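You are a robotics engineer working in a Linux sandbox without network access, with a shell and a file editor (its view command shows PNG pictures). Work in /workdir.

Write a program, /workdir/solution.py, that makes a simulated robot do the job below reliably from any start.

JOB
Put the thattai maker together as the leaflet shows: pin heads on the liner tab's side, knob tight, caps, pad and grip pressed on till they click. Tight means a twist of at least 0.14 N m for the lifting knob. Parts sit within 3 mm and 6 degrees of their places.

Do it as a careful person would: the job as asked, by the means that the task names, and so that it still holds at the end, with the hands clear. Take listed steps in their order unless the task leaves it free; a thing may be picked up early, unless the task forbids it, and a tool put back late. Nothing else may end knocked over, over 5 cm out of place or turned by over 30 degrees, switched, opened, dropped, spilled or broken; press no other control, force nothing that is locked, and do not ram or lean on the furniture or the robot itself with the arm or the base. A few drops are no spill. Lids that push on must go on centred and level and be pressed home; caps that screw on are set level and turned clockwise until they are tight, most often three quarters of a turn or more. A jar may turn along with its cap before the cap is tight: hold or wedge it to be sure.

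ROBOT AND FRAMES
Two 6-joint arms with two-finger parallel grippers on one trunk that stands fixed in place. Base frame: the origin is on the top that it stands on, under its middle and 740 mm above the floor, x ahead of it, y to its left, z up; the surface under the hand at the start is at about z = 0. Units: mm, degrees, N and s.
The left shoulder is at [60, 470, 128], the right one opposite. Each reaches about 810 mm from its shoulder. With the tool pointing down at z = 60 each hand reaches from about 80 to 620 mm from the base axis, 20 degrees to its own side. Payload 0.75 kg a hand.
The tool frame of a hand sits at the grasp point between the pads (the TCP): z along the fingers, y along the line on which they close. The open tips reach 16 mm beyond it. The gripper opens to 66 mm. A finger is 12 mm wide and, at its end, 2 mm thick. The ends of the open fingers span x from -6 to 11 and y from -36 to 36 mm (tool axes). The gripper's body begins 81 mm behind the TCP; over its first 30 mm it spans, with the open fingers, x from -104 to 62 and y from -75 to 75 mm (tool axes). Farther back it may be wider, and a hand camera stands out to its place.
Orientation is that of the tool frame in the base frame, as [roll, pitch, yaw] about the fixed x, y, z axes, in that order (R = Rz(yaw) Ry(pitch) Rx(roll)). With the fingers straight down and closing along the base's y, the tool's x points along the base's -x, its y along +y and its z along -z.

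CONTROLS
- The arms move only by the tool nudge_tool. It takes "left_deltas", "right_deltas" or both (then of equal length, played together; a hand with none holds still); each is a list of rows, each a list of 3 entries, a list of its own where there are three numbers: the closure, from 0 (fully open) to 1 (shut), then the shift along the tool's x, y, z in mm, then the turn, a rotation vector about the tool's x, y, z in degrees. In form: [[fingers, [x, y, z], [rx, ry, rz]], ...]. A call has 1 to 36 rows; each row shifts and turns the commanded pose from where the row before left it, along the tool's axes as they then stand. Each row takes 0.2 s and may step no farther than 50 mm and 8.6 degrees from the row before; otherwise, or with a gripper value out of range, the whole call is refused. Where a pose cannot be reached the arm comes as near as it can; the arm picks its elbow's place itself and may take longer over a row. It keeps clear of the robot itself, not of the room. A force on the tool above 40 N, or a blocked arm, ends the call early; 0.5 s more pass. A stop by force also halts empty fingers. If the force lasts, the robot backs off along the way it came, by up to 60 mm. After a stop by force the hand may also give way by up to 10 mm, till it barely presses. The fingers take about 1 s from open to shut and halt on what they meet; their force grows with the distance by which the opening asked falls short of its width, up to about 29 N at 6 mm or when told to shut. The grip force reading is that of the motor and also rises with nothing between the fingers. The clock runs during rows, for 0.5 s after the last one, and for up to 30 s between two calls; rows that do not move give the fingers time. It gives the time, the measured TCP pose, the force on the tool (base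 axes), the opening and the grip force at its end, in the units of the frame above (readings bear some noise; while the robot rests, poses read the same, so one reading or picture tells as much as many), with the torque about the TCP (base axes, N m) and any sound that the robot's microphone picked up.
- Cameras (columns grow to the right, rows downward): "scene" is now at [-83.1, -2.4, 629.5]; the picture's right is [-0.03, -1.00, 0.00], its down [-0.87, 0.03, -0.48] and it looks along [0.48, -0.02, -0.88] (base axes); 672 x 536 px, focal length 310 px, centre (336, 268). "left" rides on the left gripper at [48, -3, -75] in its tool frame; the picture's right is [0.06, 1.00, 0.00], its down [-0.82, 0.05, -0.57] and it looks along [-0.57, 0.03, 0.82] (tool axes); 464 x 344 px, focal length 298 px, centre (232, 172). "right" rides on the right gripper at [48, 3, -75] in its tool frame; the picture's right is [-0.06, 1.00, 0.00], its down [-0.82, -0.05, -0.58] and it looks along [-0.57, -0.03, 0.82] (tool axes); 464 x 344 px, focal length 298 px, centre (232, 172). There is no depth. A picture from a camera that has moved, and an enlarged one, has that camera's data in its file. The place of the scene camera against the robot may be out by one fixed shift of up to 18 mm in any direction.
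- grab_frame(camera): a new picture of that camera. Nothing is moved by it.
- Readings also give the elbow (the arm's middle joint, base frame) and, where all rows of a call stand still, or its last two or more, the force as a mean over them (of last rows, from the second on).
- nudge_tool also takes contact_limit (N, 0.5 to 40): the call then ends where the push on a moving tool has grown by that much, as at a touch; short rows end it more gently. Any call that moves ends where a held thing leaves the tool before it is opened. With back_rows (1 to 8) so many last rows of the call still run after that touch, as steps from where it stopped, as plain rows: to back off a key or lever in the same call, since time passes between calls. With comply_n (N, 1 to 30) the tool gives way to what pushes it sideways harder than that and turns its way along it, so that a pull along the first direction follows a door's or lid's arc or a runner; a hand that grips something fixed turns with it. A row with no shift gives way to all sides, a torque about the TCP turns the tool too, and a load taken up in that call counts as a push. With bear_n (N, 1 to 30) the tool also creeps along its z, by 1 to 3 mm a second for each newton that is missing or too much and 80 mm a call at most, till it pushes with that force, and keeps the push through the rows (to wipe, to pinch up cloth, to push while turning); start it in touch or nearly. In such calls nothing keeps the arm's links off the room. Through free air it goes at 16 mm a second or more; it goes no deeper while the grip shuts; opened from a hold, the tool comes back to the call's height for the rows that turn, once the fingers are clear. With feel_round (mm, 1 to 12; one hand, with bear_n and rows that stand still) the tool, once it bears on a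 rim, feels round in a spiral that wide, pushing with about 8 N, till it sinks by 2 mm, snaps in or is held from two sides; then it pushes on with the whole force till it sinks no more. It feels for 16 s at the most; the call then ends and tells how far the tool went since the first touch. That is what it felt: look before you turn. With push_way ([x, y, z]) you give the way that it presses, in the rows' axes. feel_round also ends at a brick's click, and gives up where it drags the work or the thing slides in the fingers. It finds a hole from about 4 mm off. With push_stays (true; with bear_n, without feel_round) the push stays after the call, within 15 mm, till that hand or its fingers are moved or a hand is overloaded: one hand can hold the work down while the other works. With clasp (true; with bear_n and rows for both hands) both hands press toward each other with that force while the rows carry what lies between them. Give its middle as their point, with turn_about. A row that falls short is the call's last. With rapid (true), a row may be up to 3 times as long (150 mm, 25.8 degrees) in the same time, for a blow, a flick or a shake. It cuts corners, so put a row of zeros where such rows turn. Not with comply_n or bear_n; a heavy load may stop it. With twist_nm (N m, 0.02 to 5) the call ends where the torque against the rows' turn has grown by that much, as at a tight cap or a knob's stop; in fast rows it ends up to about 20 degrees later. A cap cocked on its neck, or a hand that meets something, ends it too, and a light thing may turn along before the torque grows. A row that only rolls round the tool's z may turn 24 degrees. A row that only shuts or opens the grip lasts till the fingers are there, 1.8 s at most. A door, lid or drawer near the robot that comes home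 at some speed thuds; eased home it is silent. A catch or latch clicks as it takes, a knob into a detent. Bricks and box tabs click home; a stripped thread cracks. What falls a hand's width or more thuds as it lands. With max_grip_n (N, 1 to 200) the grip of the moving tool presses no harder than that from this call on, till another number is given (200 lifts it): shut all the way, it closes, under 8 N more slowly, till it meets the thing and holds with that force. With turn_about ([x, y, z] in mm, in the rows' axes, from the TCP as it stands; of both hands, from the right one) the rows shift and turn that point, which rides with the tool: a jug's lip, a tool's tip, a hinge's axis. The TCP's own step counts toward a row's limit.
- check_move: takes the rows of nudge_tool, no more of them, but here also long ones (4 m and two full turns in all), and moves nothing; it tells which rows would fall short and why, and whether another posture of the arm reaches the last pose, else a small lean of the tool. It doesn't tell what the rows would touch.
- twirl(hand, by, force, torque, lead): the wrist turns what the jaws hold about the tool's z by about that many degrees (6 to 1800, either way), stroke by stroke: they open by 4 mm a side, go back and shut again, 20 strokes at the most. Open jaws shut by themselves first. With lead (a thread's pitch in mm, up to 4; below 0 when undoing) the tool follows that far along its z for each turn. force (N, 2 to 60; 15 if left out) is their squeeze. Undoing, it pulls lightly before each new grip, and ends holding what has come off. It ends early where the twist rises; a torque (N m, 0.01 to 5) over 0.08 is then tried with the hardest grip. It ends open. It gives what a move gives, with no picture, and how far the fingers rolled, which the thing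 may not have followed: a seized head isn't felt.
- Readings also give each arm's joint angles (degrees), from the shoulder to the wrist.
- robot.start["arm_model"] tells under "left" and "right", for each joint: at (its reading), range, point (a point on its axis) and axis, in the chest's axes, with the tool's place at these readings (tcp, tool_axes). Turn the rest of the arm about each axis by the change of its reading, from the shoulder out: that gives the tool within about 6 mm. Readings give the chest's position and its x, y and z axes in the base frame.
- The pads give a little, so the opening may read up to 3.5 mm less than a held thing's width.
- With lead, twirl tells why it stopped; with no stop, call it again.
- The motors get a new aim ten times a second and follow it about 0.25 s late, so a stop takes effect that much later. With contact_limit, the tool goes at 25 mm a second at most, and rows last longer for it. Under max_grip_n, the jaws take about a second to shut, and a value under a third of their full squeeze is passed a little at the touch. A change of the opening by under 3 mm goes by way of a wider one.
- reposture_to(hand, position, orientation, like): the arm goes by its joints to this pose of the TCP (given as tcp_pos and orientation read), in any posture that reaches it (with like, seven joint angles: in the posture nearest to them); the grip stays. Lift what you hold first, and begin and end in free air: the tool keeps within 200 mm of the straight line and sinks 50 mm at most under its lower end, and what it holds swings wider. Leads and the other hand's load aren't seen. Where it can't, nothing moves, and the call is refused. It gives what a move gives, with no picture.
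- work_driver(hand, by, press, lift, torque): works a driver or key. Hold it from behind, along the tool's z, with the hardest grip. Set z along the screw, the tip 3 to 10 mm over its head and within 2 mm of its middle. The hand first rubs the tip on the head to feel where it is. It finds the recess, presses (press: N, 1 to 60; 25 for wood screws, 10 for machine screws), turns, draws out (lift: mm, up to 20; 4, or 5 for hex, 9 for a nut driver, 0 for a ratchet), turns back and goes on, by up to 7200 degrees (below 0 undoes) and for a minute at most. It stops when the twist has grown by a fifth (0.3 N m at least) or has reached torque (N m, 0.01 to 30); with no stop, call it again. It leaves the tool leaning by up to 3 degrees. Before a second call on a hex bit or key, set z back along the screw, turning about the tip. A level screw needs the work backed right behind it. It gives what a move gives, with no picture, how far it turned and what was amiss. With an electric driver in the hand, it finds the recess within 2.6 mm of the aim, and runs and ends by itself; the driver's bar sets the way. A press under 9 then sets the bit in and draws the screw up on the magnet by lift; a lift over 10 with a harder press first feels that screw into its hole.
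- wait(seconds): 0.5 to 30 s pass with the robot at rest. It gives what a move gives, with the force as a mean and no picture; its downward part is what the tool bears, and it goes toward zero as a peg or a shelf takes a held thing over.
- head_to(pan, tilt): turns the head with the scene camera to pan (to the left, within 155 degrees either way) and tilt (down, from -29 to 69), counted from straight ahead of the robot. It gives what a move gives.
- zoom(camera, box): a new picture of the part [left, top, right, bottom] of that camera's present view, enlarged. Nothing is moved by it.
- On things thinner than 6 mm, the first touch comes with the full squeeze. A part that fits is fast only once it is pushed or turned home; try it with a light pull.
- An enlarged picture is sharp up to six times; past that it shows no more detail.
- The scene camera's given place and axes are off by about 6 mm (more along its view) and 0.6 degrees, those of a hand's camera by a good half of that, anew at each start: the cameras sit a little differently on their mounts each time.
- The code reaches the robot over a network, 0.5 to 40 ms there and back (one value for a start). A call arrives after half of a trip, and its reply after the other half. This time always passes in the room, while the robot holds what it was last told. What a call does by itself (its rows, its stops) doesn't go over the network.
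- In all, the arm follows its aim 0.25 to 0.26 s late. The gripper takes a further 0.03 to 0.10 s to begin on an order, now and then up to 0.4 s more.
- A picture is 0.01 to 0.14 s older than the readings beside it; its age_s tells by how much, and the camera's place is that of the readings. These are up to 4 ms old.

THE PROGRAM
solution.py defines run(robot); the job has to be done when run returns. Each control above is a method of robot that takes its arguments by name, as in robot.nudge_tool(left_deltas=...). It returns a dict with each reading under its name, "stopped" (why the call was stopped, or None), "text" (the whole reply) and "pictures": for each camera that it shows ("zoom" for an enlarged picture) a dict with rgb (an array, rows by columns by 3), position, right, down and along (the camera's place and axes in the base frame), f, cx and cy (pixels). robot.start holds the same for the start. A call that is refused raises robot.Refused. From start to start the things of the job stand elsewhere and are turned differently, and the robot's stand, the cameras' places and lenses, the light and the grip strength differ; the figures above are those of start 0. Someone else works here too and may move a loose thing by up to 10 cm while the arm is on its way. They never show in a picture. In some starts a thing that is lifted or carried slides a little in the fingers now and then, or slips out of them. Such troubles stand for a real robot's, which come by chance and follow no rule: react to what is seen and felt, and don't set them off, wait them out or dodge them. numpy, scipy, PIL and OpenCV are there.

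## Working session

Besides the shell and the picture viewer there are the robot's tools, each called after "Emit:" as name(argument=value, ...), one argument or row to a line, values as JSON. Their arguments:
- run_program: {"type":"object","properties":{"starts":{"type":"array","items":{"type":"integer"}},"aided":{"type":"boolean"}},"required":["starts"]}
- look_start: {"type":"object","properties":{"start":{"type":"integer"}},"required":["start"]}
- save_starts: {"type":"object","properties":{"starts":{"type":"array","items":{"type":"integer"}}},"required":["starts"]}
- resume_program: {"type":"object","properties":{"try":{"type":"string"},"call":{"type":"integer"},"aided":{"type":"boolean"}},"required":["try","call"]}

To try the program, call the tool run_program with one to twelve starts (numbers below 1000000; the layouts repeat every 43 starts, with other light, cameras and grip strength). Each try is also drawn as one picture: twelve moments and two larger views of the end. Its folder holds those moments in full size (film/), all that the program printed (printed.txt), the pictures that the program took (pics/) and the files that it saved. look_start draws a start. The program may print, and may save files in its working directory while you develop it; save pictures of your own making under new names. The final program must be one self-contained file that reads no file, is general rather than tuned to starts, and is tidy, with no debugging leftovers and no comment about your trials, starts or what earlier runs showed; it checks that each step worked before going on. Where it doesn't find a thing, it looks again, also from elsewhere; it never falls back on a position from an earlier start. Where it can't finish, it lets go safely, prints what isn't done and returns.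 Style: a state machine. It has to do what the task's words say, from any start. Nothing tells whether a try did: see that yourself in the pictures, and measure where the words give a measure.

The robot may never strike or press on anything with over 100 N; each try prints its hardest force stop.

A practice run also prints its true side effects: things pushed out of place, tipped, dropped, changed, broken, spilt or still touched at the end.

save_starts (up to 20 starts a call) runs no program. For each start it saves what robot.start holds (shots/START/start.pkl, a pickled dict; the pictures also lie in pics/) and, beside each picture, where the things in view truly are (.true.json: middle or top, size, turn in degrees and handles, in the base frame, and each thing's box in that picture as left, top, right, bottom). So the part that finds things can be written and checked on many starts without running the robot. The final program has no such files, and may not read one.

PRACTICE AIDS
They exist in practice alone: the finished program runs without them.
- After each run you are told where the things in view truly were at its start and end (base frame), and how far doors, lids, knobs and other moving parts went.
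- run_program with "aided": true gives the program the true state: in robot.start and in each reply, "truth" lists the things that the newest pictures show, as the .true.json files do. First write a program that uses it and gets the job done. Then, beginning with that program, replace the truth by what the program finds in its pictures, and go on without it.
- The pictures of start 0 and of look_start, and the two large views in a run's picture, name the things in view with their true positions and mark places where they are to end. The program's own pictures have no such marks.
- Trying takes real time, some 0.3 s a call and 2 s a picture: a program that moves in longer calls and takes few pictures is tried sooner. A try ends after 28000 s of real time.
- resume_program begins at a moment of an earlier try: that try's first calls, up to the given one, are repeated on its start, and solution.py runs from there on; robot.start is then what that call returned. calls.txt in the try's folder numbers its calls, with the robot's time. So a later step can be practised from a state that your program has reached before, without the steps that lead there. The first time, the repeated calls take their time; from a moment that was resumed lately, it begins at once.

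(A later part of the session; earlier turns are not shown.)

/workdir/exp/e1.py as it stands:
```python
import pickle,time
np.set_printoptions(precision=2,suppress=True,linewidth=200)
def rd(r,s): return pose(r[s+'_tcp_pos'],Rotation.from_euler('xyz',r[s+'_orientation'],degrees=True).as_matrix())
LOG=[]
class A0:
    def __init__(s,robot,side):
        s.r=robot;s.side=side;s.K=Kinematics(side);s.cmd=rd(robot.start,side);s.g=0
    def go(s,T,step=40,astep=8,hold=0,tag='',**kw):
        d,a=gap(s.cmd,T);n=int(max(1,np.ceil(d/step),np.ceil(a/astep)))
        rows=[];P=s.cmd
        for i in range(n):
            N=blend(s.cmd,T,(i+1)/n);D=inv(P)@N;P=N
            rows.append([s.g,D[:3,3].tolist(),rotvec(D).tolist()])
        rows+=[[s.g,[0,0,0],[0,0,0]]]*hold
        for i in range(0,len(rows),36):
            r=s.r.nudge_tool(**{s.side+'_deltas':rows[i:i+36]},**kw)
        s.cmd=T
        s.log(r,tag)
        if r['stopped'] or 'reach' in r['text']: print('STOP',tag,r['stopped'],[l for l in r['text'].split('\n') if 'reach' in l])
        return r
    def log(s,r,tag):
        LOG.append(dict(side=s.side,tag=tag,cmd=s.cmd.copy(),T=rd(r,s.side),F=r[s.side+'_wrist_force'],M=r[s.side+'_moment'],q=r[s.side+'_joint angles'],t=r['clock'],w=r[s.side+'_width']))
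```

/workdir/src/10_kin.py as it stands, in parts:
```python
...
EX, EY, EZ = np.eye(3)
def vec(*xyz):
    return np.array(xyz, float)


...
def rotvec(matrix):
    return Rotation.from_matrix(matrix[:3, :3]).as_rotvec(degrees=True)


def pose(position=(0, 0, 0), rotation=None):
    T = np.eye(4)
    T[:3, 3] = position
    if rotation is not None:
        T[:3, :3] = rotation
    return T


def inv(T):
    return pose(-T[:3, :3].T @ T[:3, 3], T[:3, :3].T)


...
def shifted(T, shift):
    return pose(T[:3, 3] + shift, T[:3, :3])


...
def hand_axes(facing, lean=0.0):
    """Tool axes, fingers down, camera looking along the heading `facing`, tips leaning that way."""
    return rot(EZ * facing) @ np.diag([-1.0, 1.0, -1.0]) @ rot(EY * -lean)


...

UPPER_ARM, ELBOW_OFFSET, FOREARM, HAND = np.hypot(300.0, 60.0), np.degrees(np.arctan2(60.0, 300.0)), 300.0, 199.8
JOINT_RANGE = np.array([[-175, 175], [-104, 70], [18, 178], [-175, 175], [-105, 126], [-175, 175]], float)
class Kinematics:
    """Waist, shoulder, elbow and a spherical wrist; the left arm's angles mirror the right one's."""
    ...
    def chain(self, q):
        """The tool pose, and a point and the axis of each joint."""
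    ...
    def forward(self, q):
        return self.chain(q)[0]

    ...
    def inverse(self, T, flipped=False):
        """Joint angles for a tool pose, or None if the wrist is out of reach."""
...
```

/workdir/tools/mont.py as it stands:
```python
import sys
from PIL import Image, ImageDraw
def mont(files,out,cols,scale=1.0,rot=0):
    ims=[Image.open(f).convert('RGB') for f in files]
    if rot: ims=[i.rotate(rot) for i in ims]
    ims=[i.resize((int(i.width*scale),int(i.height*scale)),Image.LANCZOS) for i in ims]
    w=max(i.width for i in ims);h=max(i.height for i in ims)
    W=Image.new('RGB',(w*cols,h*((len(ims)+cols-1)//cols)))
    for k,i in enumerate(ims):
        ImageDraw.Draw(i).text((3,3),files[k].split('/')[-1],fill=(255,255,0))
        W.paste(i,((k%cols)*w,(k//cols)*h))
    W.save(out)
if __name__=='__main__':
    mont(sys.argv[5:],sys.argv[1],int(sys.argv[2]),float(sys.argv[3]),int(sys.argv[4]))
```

```bash
cd /workdir && cat > /tmp/t.py <<'E'
exec(open('/workdir/src/10_kin.py').read())
import pickle,glob
np.set_printoptions(precision=2,suppress=True,linewidth=200)
K=Kinematics('right')
for n,f in enumerate(sorted(glob.glob('/workdir/runs/008*/log.pkl'))):
    L=pickle.load(open(f,'rb'))
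    q0=K.inverse(L[2]['cmd']);E=[];D=[]
    for l in L:
        qc=K.inverse(l['cmd']);q=np.array(l['q'])[[0,1,3,4,5,6]]
        F=K.forward(q);E.append(np.r_[F[:3,3]-l['T'][:3,3],rotvec(inv(F)@l['T'])]);D.append(q-qc)
        if n==0 and len(D)<32: print(l['tag'][:2],l['t'],round((qc-q0)[0],1),q-qc,l['T'][:3,3]-l['cmd'][:3,3])
    D=np.array(D)
    print(np.mean(E,0),np.std(E,0)); print(D[10:17].mean(0),D[22:37].mean(0),D[22:37].std(0),D[42:47].mean(0))
E
python3 /tmp/t.py; python3 tools/mont.py pics/m.png 3 .9 0 runs/008_start39/pics/*zoom.png
```

```text
ze 0.8 4.5 [ 0.02  0.09 -0.2   0.17  0.03 -0.08] [-0.1  0.2  0. ]
wa 3.3 4.5 [ 0.02  0.09 -0.2   0.17  0.03 -0.08] [-0.1  0.2  0. ]
go 6.2 0.0 [ 0.13  0.82 -0.13 -0.39  0.04  0.28] [ 0.8  0.1 -5.6]
wa 7.7 0.0 [ 0.03  0.72 -0.03 -0.29 -0.06  0.28] [ 0.5  0.2 -5.6]
wa 12.2 0.0 [ 0.03  0.62  0.07 -0.29 -0.06  0.28] [ 0.3 -0.1 -5.3]
wa 19.8 0.0 [ 0.03  0.52  0.17 -0.19 -0.16  0.28] [ 0.2 -0.4 -4.8]
sw 20.5 -0.0 [ 0.03  0.42  0.17 -0.19 -0.16  0.28] [ 0.1 -0.4 -4.7]
sw 21.2 0.3 [-0.27  0.12  0.47 -0.19 -0.26 -0.02] [ 1.46 -2.89 -3.71]
sw 21.9 0.6 [-0.37 -0.18  0.67 -0.19 -0.36 -0.42] [ 1.15 -3.56 -2.43]
sw 22.7 0.9 [-0.17 -0.38  0.27 -0.29  0.04  0.08] [ 0.65 -3.01  1.05]
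sw 23.4 1.2 [-0.27 -0.38  0.37 -0.09 -0.06 -0.22] [ 0.78 -2.85  1.13]
sw 24.1 1.5 [-0.17 -0.48  0.47 -0.09 -0.36 -0.22] [ 0.63 -2.47  1.3 ]
sw 24.8 1.8 [-0.07 -0.38  0.17 -0.39 -0.06  0.18] [ 0.4  -2.07  1.17]
sw 25.6 2.1 [-0.17 -0.48  0.47 -0.39 -0.36  0.08] [ 0.7  -2.66  1.14]
sw 26.3 2.4 [-0.17 -0.58  0.57 -0.29 -0.36 -0.12] [ 0.41 -2.93  1.  ]
sw 27.0 2.7 [-0.27 -0.68  0.77 -0.19 -0.56 -0.32] [ 0.65 -3.28  1.17]
sw 27.8 3.0 [ 0.03 -0.58  0.47 -0.29 -0.26  0.18] [-0.4  -1.81  2.32]
sw 28.5 2.7 [ 0.23 -0.28  0.17  0.01  0.04  0.28] [-2.45 -0.08  1.47]
sw 29.3 2.4 [-0.07  0.02 -0.13  0.31  0.34 -0.12] [-0.89 -0.53  1.  ]
sw 30.0 2.1 [-0.07  0.32 -0.43  0.11  0.24 -0.12] [ 0.5   0.74 -0.26]
sw 30.8 1.8 [ 0.13  0.62 -0.43  0.01  0.24 -0.02] [-0.2   1.83 -2.43]
sw 31.5 1.5 [-0.07  0.92 -0.73  0.31  0.54 -0.12] [ 0.43  1.93 -2.7 ]
sw 32.2 1.2 [-0.07  1.12 -0.63  0.51  0.44 -0.22] [-0.42  2.25 -5.17]
sw 32.9 0.9 [ 0.03  1.02 -0.53  0.41  0.34 -0.32] [-0.45  2.29 -5.05]
sw 33.7 0.6 [ 0.03  0.82 -0.23  0.21  0.04 -0.32] [-0.25  1.54 -5.03]
sw 34.4 0.3 [ 0.03  0.92 -0.43  0.31  0.34 -0.12] [-0.64  1.91 -4.51]
sw 35.1 -0.0 [ 0.03  1.02 -0.53  0.31  0.34 -0.22] [ 0.   2.1 -4.8]
sw 35.8 -0.3 [ 0.03  0.82 -0.43  0.11  0.24 -0.02] [ 0.26  1.8  -3.99]
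sw 36.6 -0.6 [-0.07  0.92 -0.33  0.41  0.34 -0.32] [-0.26  1.32 -5.08]
sw 37.3 -0.9 [ 0.03  0.92 -0.43  0.41  0.34 -0.32] [-0.35  1.55 -4.78]
sw 38.0 -1.2 [ 0.03  0.72 -0.23  0.31  0.04 -0.12] [-0.22  1.7  -4.38]
[ 0.35  0.21 -0.14 -0.   -0.04  0.03] [0.26 0.23 0.29 0.05 0.05 0.06]
[-0.16 -0.5   0.47 -0.25 -0.28 -0.06] [ 0.01  0.91 -0.35  0.3   0.22 -0.19] [0.04 0.13 0.19 0.11 0.17 0.1 ] [-0.15 -0.48  0.51 -0.23 -0.34 -0.16]
[ 0.3   0.26 -0.21  0.   -0.05  0.04] [0.28 0.21 0.34 0.05 0.05 0.05]
[-0.18 -0.58  0.47 -0.17 -0.13 -0.29] [ 0.01  0.86 -0.27  0.35  0.26 -0.15] [0.1  0.09 0.15 0.16 0.2  0.22] [-0.25 -0.7   0.85  0.07 -0.32 -0.34]
[ 0.31  0.26 -0.13 -0.01 -0.05  0.04] [0.23 0.2  0.33 0.04 0.05 0.05]
[-0.16 -0.6   0.67 -0.28 -0.38 -0.12] [ 0.12  0.84 -0.23  0.26  0.16 -0.18] [0.08 0.15 0.15 0.15 0.18 0.15] [-0.17 -0.62  0.63 -0.21 -0.36 -0.24]
```

View /workdir/pics/m.png

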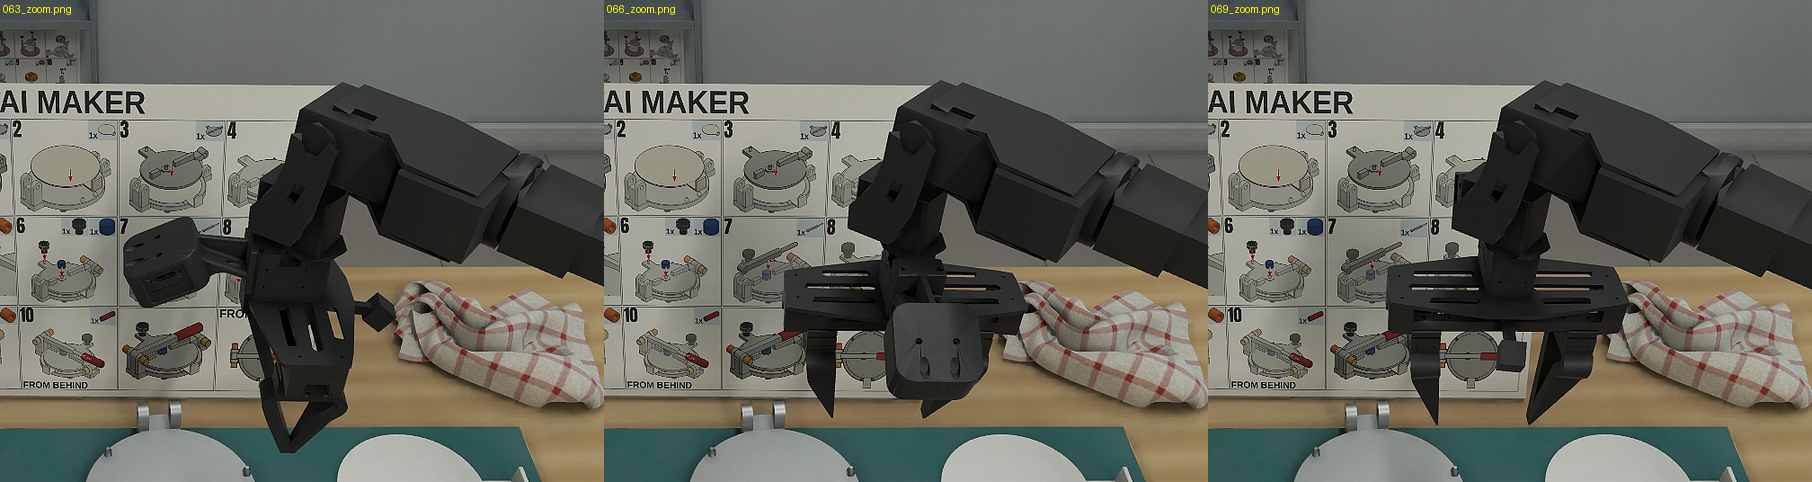

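```bash
cd /workdir && sed -i 's/np.hypot(300.0, 60.0), np.degrees(np.arctan2(60.0, 300.0))/np.hypot(300.0, 59.55), np.degrees(np.arctan2(59.55, 300.0))/' src/10_kin.py && cat > exp/e2m.py <<'E'
PICS=[]
def proj(p,X):
    d=np.array(X)-p['position']
    return p['cx']+p['f']*d@p['right']/(d@p['along']), p['cy']+p['f']*d@p['down']/(d@p['along'])
def run(robot):
    R=A0(robot,'right');L=A0(robot,'left')
    R.go(pose((330,-450,250),hand_axes(20)));L.go(pose((330,450,250),hand_axes(-20)))
    robot.head_to(pan=0,tilt=58)
    r=robot.grab_frame(camera='scene');p=r['pictures']['scene'];TR=r['truth']
    PICS.append(dict(tag='scene',pic=p))
    th={t['name']:np.array(t['centre']) for t in TR[::-1]}
    def zs(X,h,tag):
        u,v=proj(p,X);u=int(u);v=int(v)
        PICS.append(dict(tag=tag,pic=robot.zoom(camera='scene',box=[u-h,v-int(h*.8),u+h,v+int(h*.8)])['pictures']['zoom']))
    zs(th['teal parts board'],230,'board');zs(th['hinged base'],70,'base');zs(th['top plate'],56,'top');zs(th['liner disc'],56,'liner');zs(th['lever arm'],70,'lever');zs(th['hand grip'],80,'grip')
    def look(A,X,facing,lean,dist,tag,off=25,zoom=None):
        M=hand_axes(facing,lean)
        d=M@vec(-np.sin(np.radians(off)),0,np.cos(np.radians(off)))
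        T=pose(X-d*dist-M@vec(48,0,-75),M)
        q=A.K.inverse(T)
        if q is None or (q<JOINT_RANGE[:,0]).any() or (q>JOINT_RANGE[:,1]).any(): print('skip',tag,facing,lean,q);return
        A.go(shifted(A.cmd,EZ*max(0,140-A.cmd[2,3])));A.go(shifted(T,EZ*max(0,140-T[2,3])))
        r=A.go(T,hold=2)
        g=robot.grab_frame(camera=A.side)
        PICS.append(dict(tag=tag,side=A.side,T=rd(r,A.side),w=r[A.side+'_width'],pic=g['pictures'][A.side]))
        if zoom:
            v=172-298*np.tan(np.radians(35-off));h=232/zoom;v=max(v,h*.74)
            PICS.append(dict(tag=tag+'z',side=A.side,T=rd(r,A.side),w=r[A.side+'_width'],pic=robot.zoom(camera=A.side,box=[int(232-h),int(v-h*.74),int(232+h),int(v+h*.74)])['pictures']['zoom']))
    B=th['hinged base']
    for A,m in((R,1),(L,-1)):
        for f,l,d in[(90,0,230),(90,25,240),(90,50,260),(45,10,220),(0,0,230),(0,20,250),(135,10,240),(180,0,230),(45,35,300),(-45,0,230),(90,-10,300)]:
            look(A,B,f*m,l,d,'base',off=22,zoom=1.6 if m==1 else None)
        look(A,B+vec(90,0,5),90*m,45,150,'fork1',off=30,zoom=2.2)
        look(A,B+vec(-90,0,5),90*m,45,150,'fork2',off=30,zoom=2.2)
        for n in (['liner disc','lever arm','hinge pin'] if m==1 else ['top plate','hand grip','pin cap']):
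            big=n in('liner disc','lever arm','top plate')
            for f,l in [(90,0),(0,40),(90,40)]:
                look(A,th[n],f*m,l,220 if big else 170,n,off=22,zoom=1.6 if big else 2.5)
        A.go(shifted(A.cmd,EZ*100));A.go(pose((330,-450*m,250),hand_axes(20*m)))
    pickle.dump((PICS,LOG,TR),open('log.pkl','wb'))
E
cat src/10_kin.py exp/e1.py exp/e2m.py > solution.py
```

```text
(no output)
```

Emit:
run_program(
  starts=[22],
  aided=true,
)

```text
start 22: the program crashed; ended at 6 s after 4 calls; force stops 0; side effects: none; picture: runs/009_start22/film.png
truly, at the start (base frame, mm): hinged base middle [353.0, -43.0, 47.0], turned -90.0 degrees; liner disc middle [395.0, -312.0, 24.0], turned -81.0 degrees; top plate middle [405.0, 212.0, 23.0], turned -90.0 degrees; lever arm middle [282.0, -284.0, 32.0], turned 180.0 degrees; hinge pin middle [212.0, -233.0, 32.0], turned 89.0 degrees; hinge pin middle [212.0, -343.0, 32.0], turned 89.0 degrees; pressure pad middle [154.0, 156.0, 7.0], turned -131.0 degrees; lifting knob middle [343.0, 330.0, 26.0], turned 143.0 degrees; hand grip middle [216.0, 193.0, 34.0], turned -90.0 degrees; pin cap middle [260.0, 76.0, 32.0], turned -90.0 degrees; pin cap middle [205.0, 77.0, 32.0], turned -90.0 degrees; teal parts board middle [334.0, -43.0, 16.0], turned -90.0 degrees; thattai maker leaflet middle [671.0, -72.0, 133.0], turned -90.0 degrees
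truly, at the end (base frame, mm): hinged base middle [353.0, -43.0, 47.0], turned -90.0 degrees; liner disc middle [395.0, -312.0, 24.0], turned -81.0 degrees; top plate middle [405.0, 212.0, 23.0], turned -90.0 degrees; lever arm middle [282.0, -284.0, 32.0], turned 180.0 degrees; hinge pin middle [212.0, -233.0, 32.0], turned 89.0 degrees; hinge pin middle [212.0, -343.0, 32.0], turned 89.0 degrees; pressure pad middle [154.0, 156.0, 7.0], turned -131.0 degrees; lifting knob middle [343.0, 330.0, 26.0], turned 143.0 degrees; hand grip middle [216.0, 193.0, 34.0], turned -90.0 degrees; pin cap middle [260.0, 76.0, 32.0], turned -90.0 degrees; pin cap middle [205.0, 77.0, 32.0], turned -90.0 degrees; checked cloth middle [649.0, -399.0, 16.0], its own corners [[683.0, -364.0, 1.0], [625.0, -300.0, 3.0], [592.0, -469.0, 7.0], [747.0, -483.0, 1.0]], 29% lying open
Traceback (most recent call last):
  File "solution.py", line 163, in run
    zs(th['teal parts board'],230,'board');zs(th['hinged base'],70,'base');zs(th['top plate'],56,'top');zs(th['liner disc'],56,'liner');zs(th['lever arm'],70,'lever');zs(th['hand grip'],80,'grip')
       ~~^^^^^^^^^^^^^^^^^^^^
KeyError: 'teal parts board'
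```

```bash
cd /workdir; cat > tools/pk.py <<'E'
import pickle,glob,numpy as np,cv2
from PIL import Image, ImageDraw
def sheet(ims,out='/workdir/pics/m.png',cols=3,scale=1.0,labels=None):
    ims=[Image.fromarray(np.ascontiguousarray(i).astype(np.uint8)) for i in ims]
    ims=[i.resize((int(i.width*scale),int(i.height*scale)),Image.LANCZOS) for i in ims]
    w=max(i.width for i in ims);h=max(i.height for i in ims)
    W=Image.new('RGB',(w*min(cols,len(ims)),h*((len(ims)+cols-1)//cols)))
    for k,i in enumerate(ims):
        i=i.convert('RGB')
        if labels is not None: ImageDraw.Draw(i).text((3,3),str(labels[k]),fill=(255,255,0))
        W.paste(i,((k%cols)*w,(k//cols)*h))
    W.save(out)
E
python3 -c "
import sys;sys.path.insert(0,'tools')
from pk import *
P,L,T=pickle.load(open('runs/009_start22/log.pkl','rb'))
print([(i,p['tag']) for i,p in enumerate(P)])
I=[i for i,p in enumerate(P) if p['tag'].endswith('z')]
sheet([P[i]['pic']['rgb'][::-1,::-1] for i in I],cols=6,scale=.7,labels=I)
"
```

```text
Traceback (most recent call last):
  File "<string>", line 4, in <module>
    P,L,T=pickle.load(open('runs/009_start22/log.pkl','rb'))
                      ~~~~^^^^^^^^^^^^^^^^^^^^^^^^^^^^^^^^^
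FileNotFoundError: [Errno 2] No such file or directory: 'runs/009_start22/log.pkl'
```

View /workdir/pics/m.png

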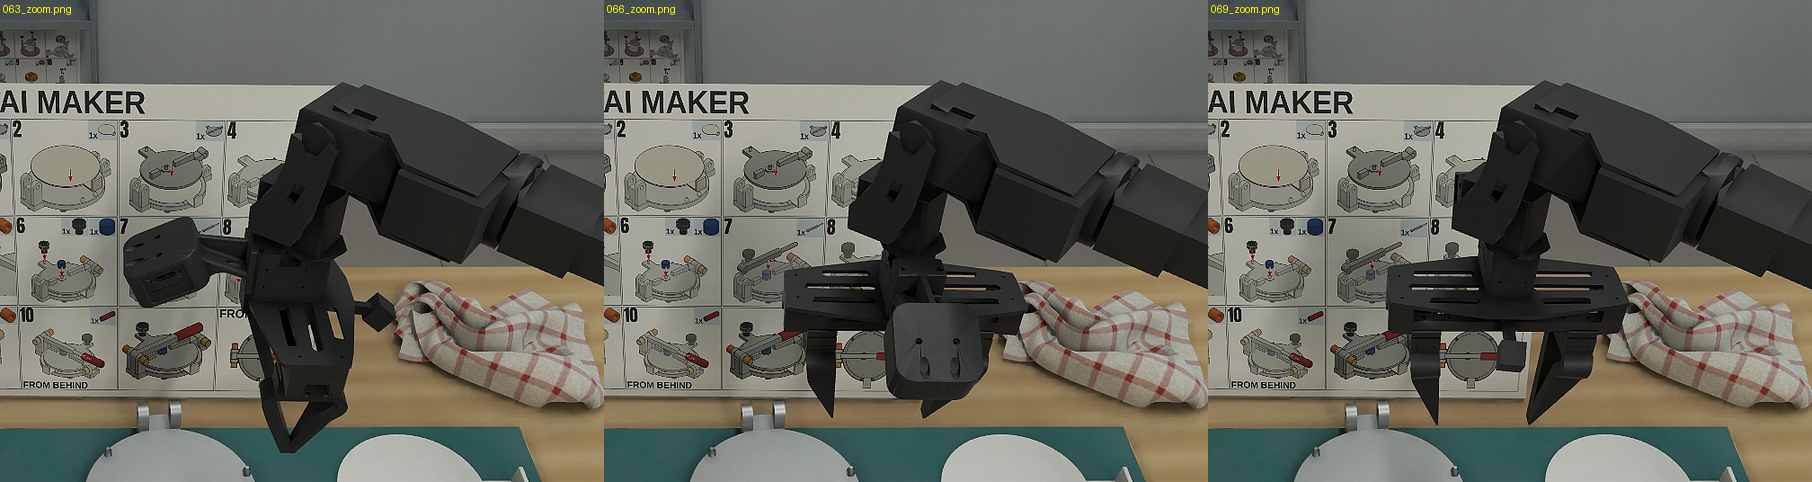

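```bash
cd /workdir && sed -i "s/zs(th\['teal parts board'\],230/zs(th['hinged base'],230/" exp/e2m.py && cat src/10_kin.py exp/e1.py exp/e2m.py > solution.py; rm pics/m.png
```

```text
(no output)
```

Emit:
run_program(
  starts=[22],
  aided=true,
)

```text
start 22: the program ran to its end; ended at 176 s after 194 calls; force stops 0; side effects: none; picture: runs/010_start22/film.png
truly, at the start (base frame, mm): hinged base middle [353.0, -43.0, 47.0], turned -90.0 degrees; liner disc middle [395.0, -312.0, 24.0], turned -81.0 degrees; top plate middle [405.0, 212.0, 23.0], turned -90.0 degrees; lever arm middle [282.0, -284.0, 32.0], turned 180.0 degrees; hinge pin middle [212.0, -233.0, 32.0], turned 89.0 degrees; hinge pin middle [212.0, -343.0, 32.0], turned 89.0 degrees; pressure pad middle [154.0, 156.0, 7.0], turned -131.0 degrees; lifting knob middle [343.0, 330.0, 26.0], turned 143.0 degrees; hand grip middle [216.0, 193.0, 34.0], turned -90.0 degrees; pin cap middle [260.0, 76.0, 32.0], turned -90.0 degrees; pin cap middle [205.0, 77.0, 32.0], turned -90.0 degrees; teal parts board middle [334.0, -43.0, 16.0], turned -90.0 degrees; thattai maker leaflet middle [671.0, -72.0, 133.0], turned -90.0 degrees
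truly, at the end (base frame, mm): hinged base middle [353.0, -43.0, 47.0], turned -90.0 degrees; liner disc middle [395.0, -312.0, 24.0], turned -81.0 degrees; top plate middle [405.0, 212.0, 23.0], turned -90.0 degrees; lever arm middle [282.0, -284.0, 32.0], turned 180.0 degrees; hinge pin middle [212.0, -233.0, 32.0], turned 89.0 degrees; hinge pin middle [212.0, -343.0, 32.0], turned 89.0 degrees; pressure pad middle [154.0, 156.0, 7.0], turned -131.0 degrees; lifting knob middle [343.0, 330.0, 26.0], turned 143.0 degrees; hand grip middle [216.0, 193.0, 34.0], turned -90.0 degrees; pin cap middle [260.0, 76.0, 32.0], turned -90.0 degrees; pin cap middle [205.0, 77.0, 32.0], turned -90.0 degrees; teal parts board middle [334.0, -43.0, 16.0], turned -90.0 degrees; checked cloth middle [649.0, -399.0, 16.0], its own corners [[683.0, -364.0, 1.0], [625.0, -300.0, 3.0], [592.0, -469.0, 7.0], [747.0, -483.0, 1.0]], 29% lying open
skip base 90 -10 None
skip base -90 0 None
skip base 0 0 None
skip base -135 10 None
skip base -180 0 None
skip base 45 0 None
skip base -90 -10 None
STOP  stopped in row 6 (left hand): the arm was blocked (upper arm on something outside); the commanded pose is now the measured one []
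STOP  stopped in row 3 (left hand): the arm was blocked (upper arm on something outside); the commanded pose is now the measured one []
```

```bash
cd /workdir; python3 -c "
import sys;sys.path.insert(0,'tools')
from pk import *
P,L,T=pickle.load(open('runs/010_start22/log.pkl','rb'))
print(' '.join(f'{i}:'+p['tag'] for i,p in enumerate(P)))
I=[i for i,p in enumerate(P) if p['tag'].endswith('z')]
sheet([P[i]['pic']['rgb'][::-1,::-1] for i in I],cols=6,scale=.7,labels=I)
"
```

```text
0:scene 1:board 2:base 3:top 4:liner 5:lever 6:grip 7:base 8:basez 9:base 10:basez 11:base 12:basez 13:base 14:basez 15:base 16:basez 17:base 18:basez 19:base 20:basez 21:base 22:basez 23:base 24:basez 25:base 26:basez 27:fork1 28:fork1z 29:fork2 30:fork2z 31:liner disc 32:liner discz 33:liner disc 34:liner discz 35:liner disc 36:liner discz 37:lever arm 38:lever armz 39:lever arm 40:lever armz 41:lever arm 42:lever armz 43:hinge pin 44:hinge pinz 45:hinge pin 46:hinge pinz 47:hinge pin 48:hinge pinz 49:base 50:base 51:base 52:base 53:base 54:fork1 55:fork1z 56:fork2 57:fork2z 58:top plate 59:top platez 60:top plate 61:top platez 62:top plate 63:top platez 64:hand grip 65:hand gripz 66:hand grip 67:hand gripz 68:hand grip 69:hand gripz 70:pin cap 71:pin capz 72:pin cap 73:pin capz 74:pin cap 75:pin capz
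```

View /workdir/pics/m.png

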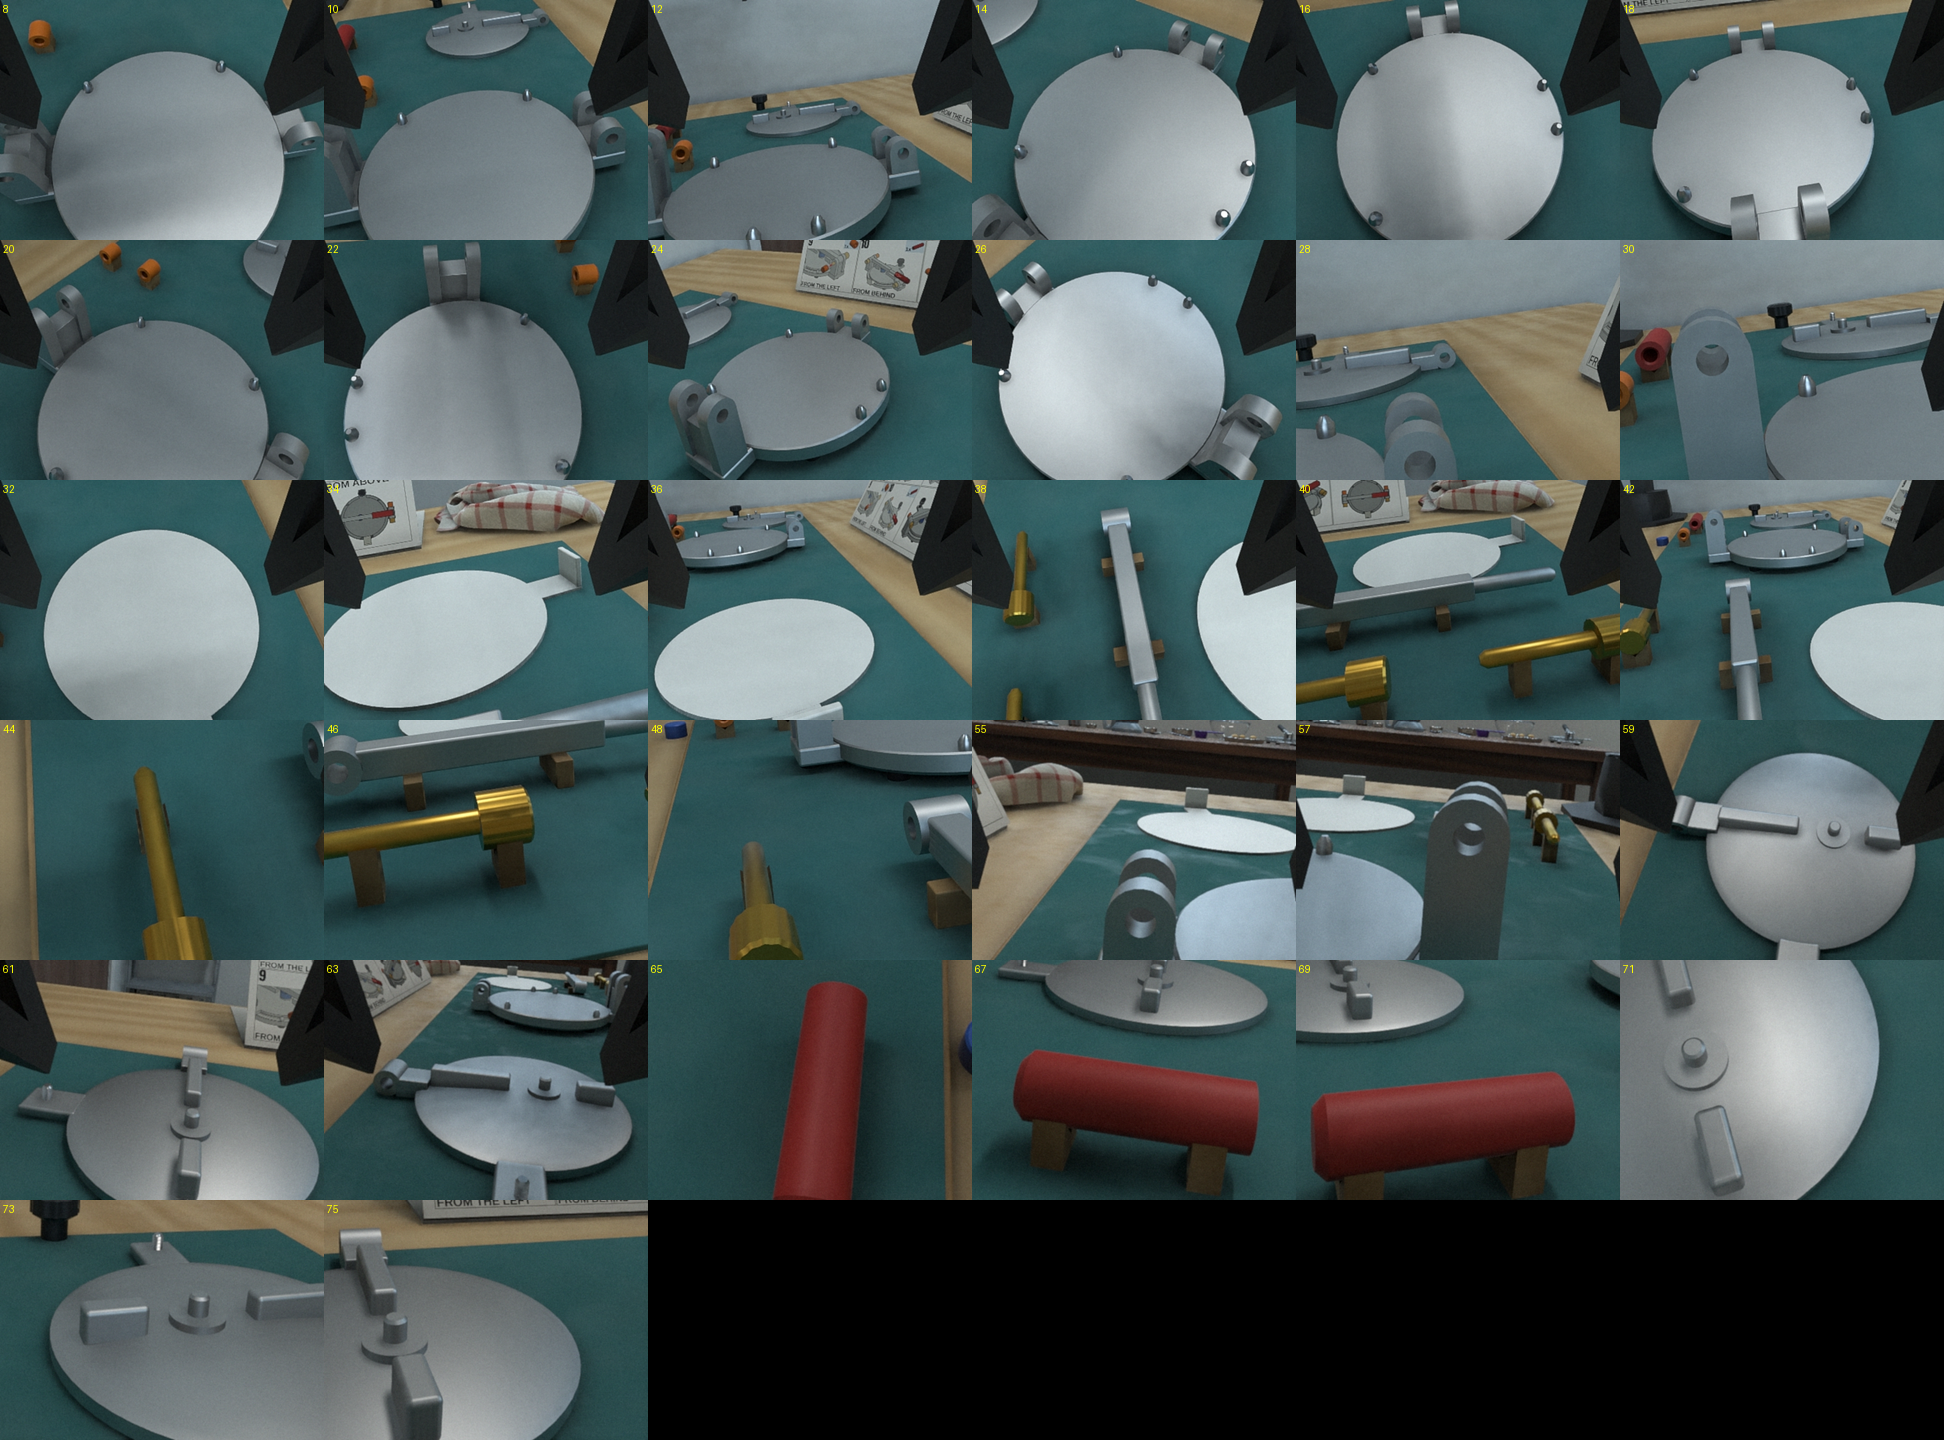

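```bash
cd /workdir && cat > /tmp/t.py <<'E'
import sys;sys.path.insert(0,'tools')
from pk import *
exec(open('/workdir/src/10_kin.py').read())
np.set_printoptions(precision=1,suppress=True,linewidth=200)
P,L,T=pickle.load(open('runs/010_start22/log.pkl','rb'))
K=Kinematics('left')
for l in [l for l in L if l['side']=='left'][-22:-8]:
    q=np.array(l['q'])[[0,1,3,4,5,6]];_,pts,_=K.chain(q);print(q,'elbow',pts[2],'wrist',pts[3],l['T'][:3,3]-l['cmd'][:3,3],l['F'])
up=lambda i,s:cv2.resize(P[i]['pic']['rgb'][::s,::s],(672,500),interpolation=cv2.INTER_CUBIC)
sheet([up(0,1),up(2,1),up(3,1),up(24,-1),up(63,-1),up(12,-1)],cols=3)
E
python3 /tmp/t.py
```

```text
[   3.4    2.7  113.6   44.    68.1 -104.8] elbow [133.5 465.6 424.9] wrist [402.  449.7 291.9] [-2.8 -0.8 -0.4] [-6.7, -0.5, -1.0]
[   3.3    7.1  115.9   46.4   63.4 -111.1] elbow [156.  464.5 418.3] wrist [407.2 450.  254.9] [ 2.7 -0.8  3.6] [1.7, 0.1, 3.5]
[   3.     4.2  113.2   44.2   68.7 -105.7] elbow [141.3 465.7 422.8] wrist [407.2 451.8 284.8] [-1.5  0.6 -6.4] [0.3, -0.7, -3.6]
[ 59.3  -8.4 116.9  -0.4  71.2 -30.8] elbow [ 67.7 457.  433.5] wrist [213.  212.4 338.3] [-1.3  3.7 -1.6] [-4.1, 5.5, -2.3]
[ 59.4  -6.7 118.9  -0.7  67.  -30.4] elbow [ 72.3 449.2 432.9] wrist [213.7 210.1 319.5] [1.  0.6 3.2] [0.7, -1.0, 3.2]
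[ 59.4  -7.1 116.8  -0.6  71.1 -30.4] elbow [ 71.2 451.1 433.1] wrist [215.  207.9 331.9] [-0.9  2.7 -7.8] [1.6, -0.3, -4.9]
[ 98.   -9.1 127.7 -42.3  73.4 114.6] elbow [ 58.4 458.8 433.6] wrist [ 21.8 197.9 290. ] [ 1.4  4.5 -1.5] [0.8, 5.7, -1.1]
[ 97.8  -2.4 131.7 -45.5  65.4 123.1] elbow [ 53.6 423.5 430.2] wrist [ 22.1 193.5 240.2] [ 1.7 -1.   2.1] [-0.8, -0.8, 2.6]
[ 97.9  -8.1 127.5 -42.4  73.5 114.6] elbow [ 57.7 453.5 433.4] wrist [ 21.8 194.6 286.1] [ 1.8  3.9 -4.8] [0.0, -0.5, -4.8]
[ 92.8 -22.5 140.2 -46.5  55.9  91.2] elbow [ 62.9 529.7 428. ] wrist [ 49.9 264.4 288.5] [-48.7 -45.7  -4.5] [0.2, 1.0, -2.6]
[ 92.8 -15.5 145.5 -54.7  47.8 104.1] elbow [ 61.1 492.8 433. ] wrist [ 49.9 263.2 240.2] [-47.4 -48.3   1.3] [-1.0, -0.8, 3.4]
[ 93.  -21.7 140.6 -47.2  55.6  91.9] elbow [ 62.9 525.5 428.8] wrist [ 49.2 263.2 283.8] [-48.6 -46.   -8.7] [-0.3, -0.4, -5.8]
[47.3 10.  94.5 -1.1 75.7 21.6] elbow [135.1 388.6 413.1] wrist [332.1 175.2 338. ] [74.7 86.8 -1.8] [-5.9, 5.0, -2.0]
[47.2 11.3 96.8 -1.1 71.7 21.6] elbow [139.6 384.  410.5] wrist [333.4 174.8 317.3] [76.5 84.8  3.6] [1.9, -1.6, 3.4]
```

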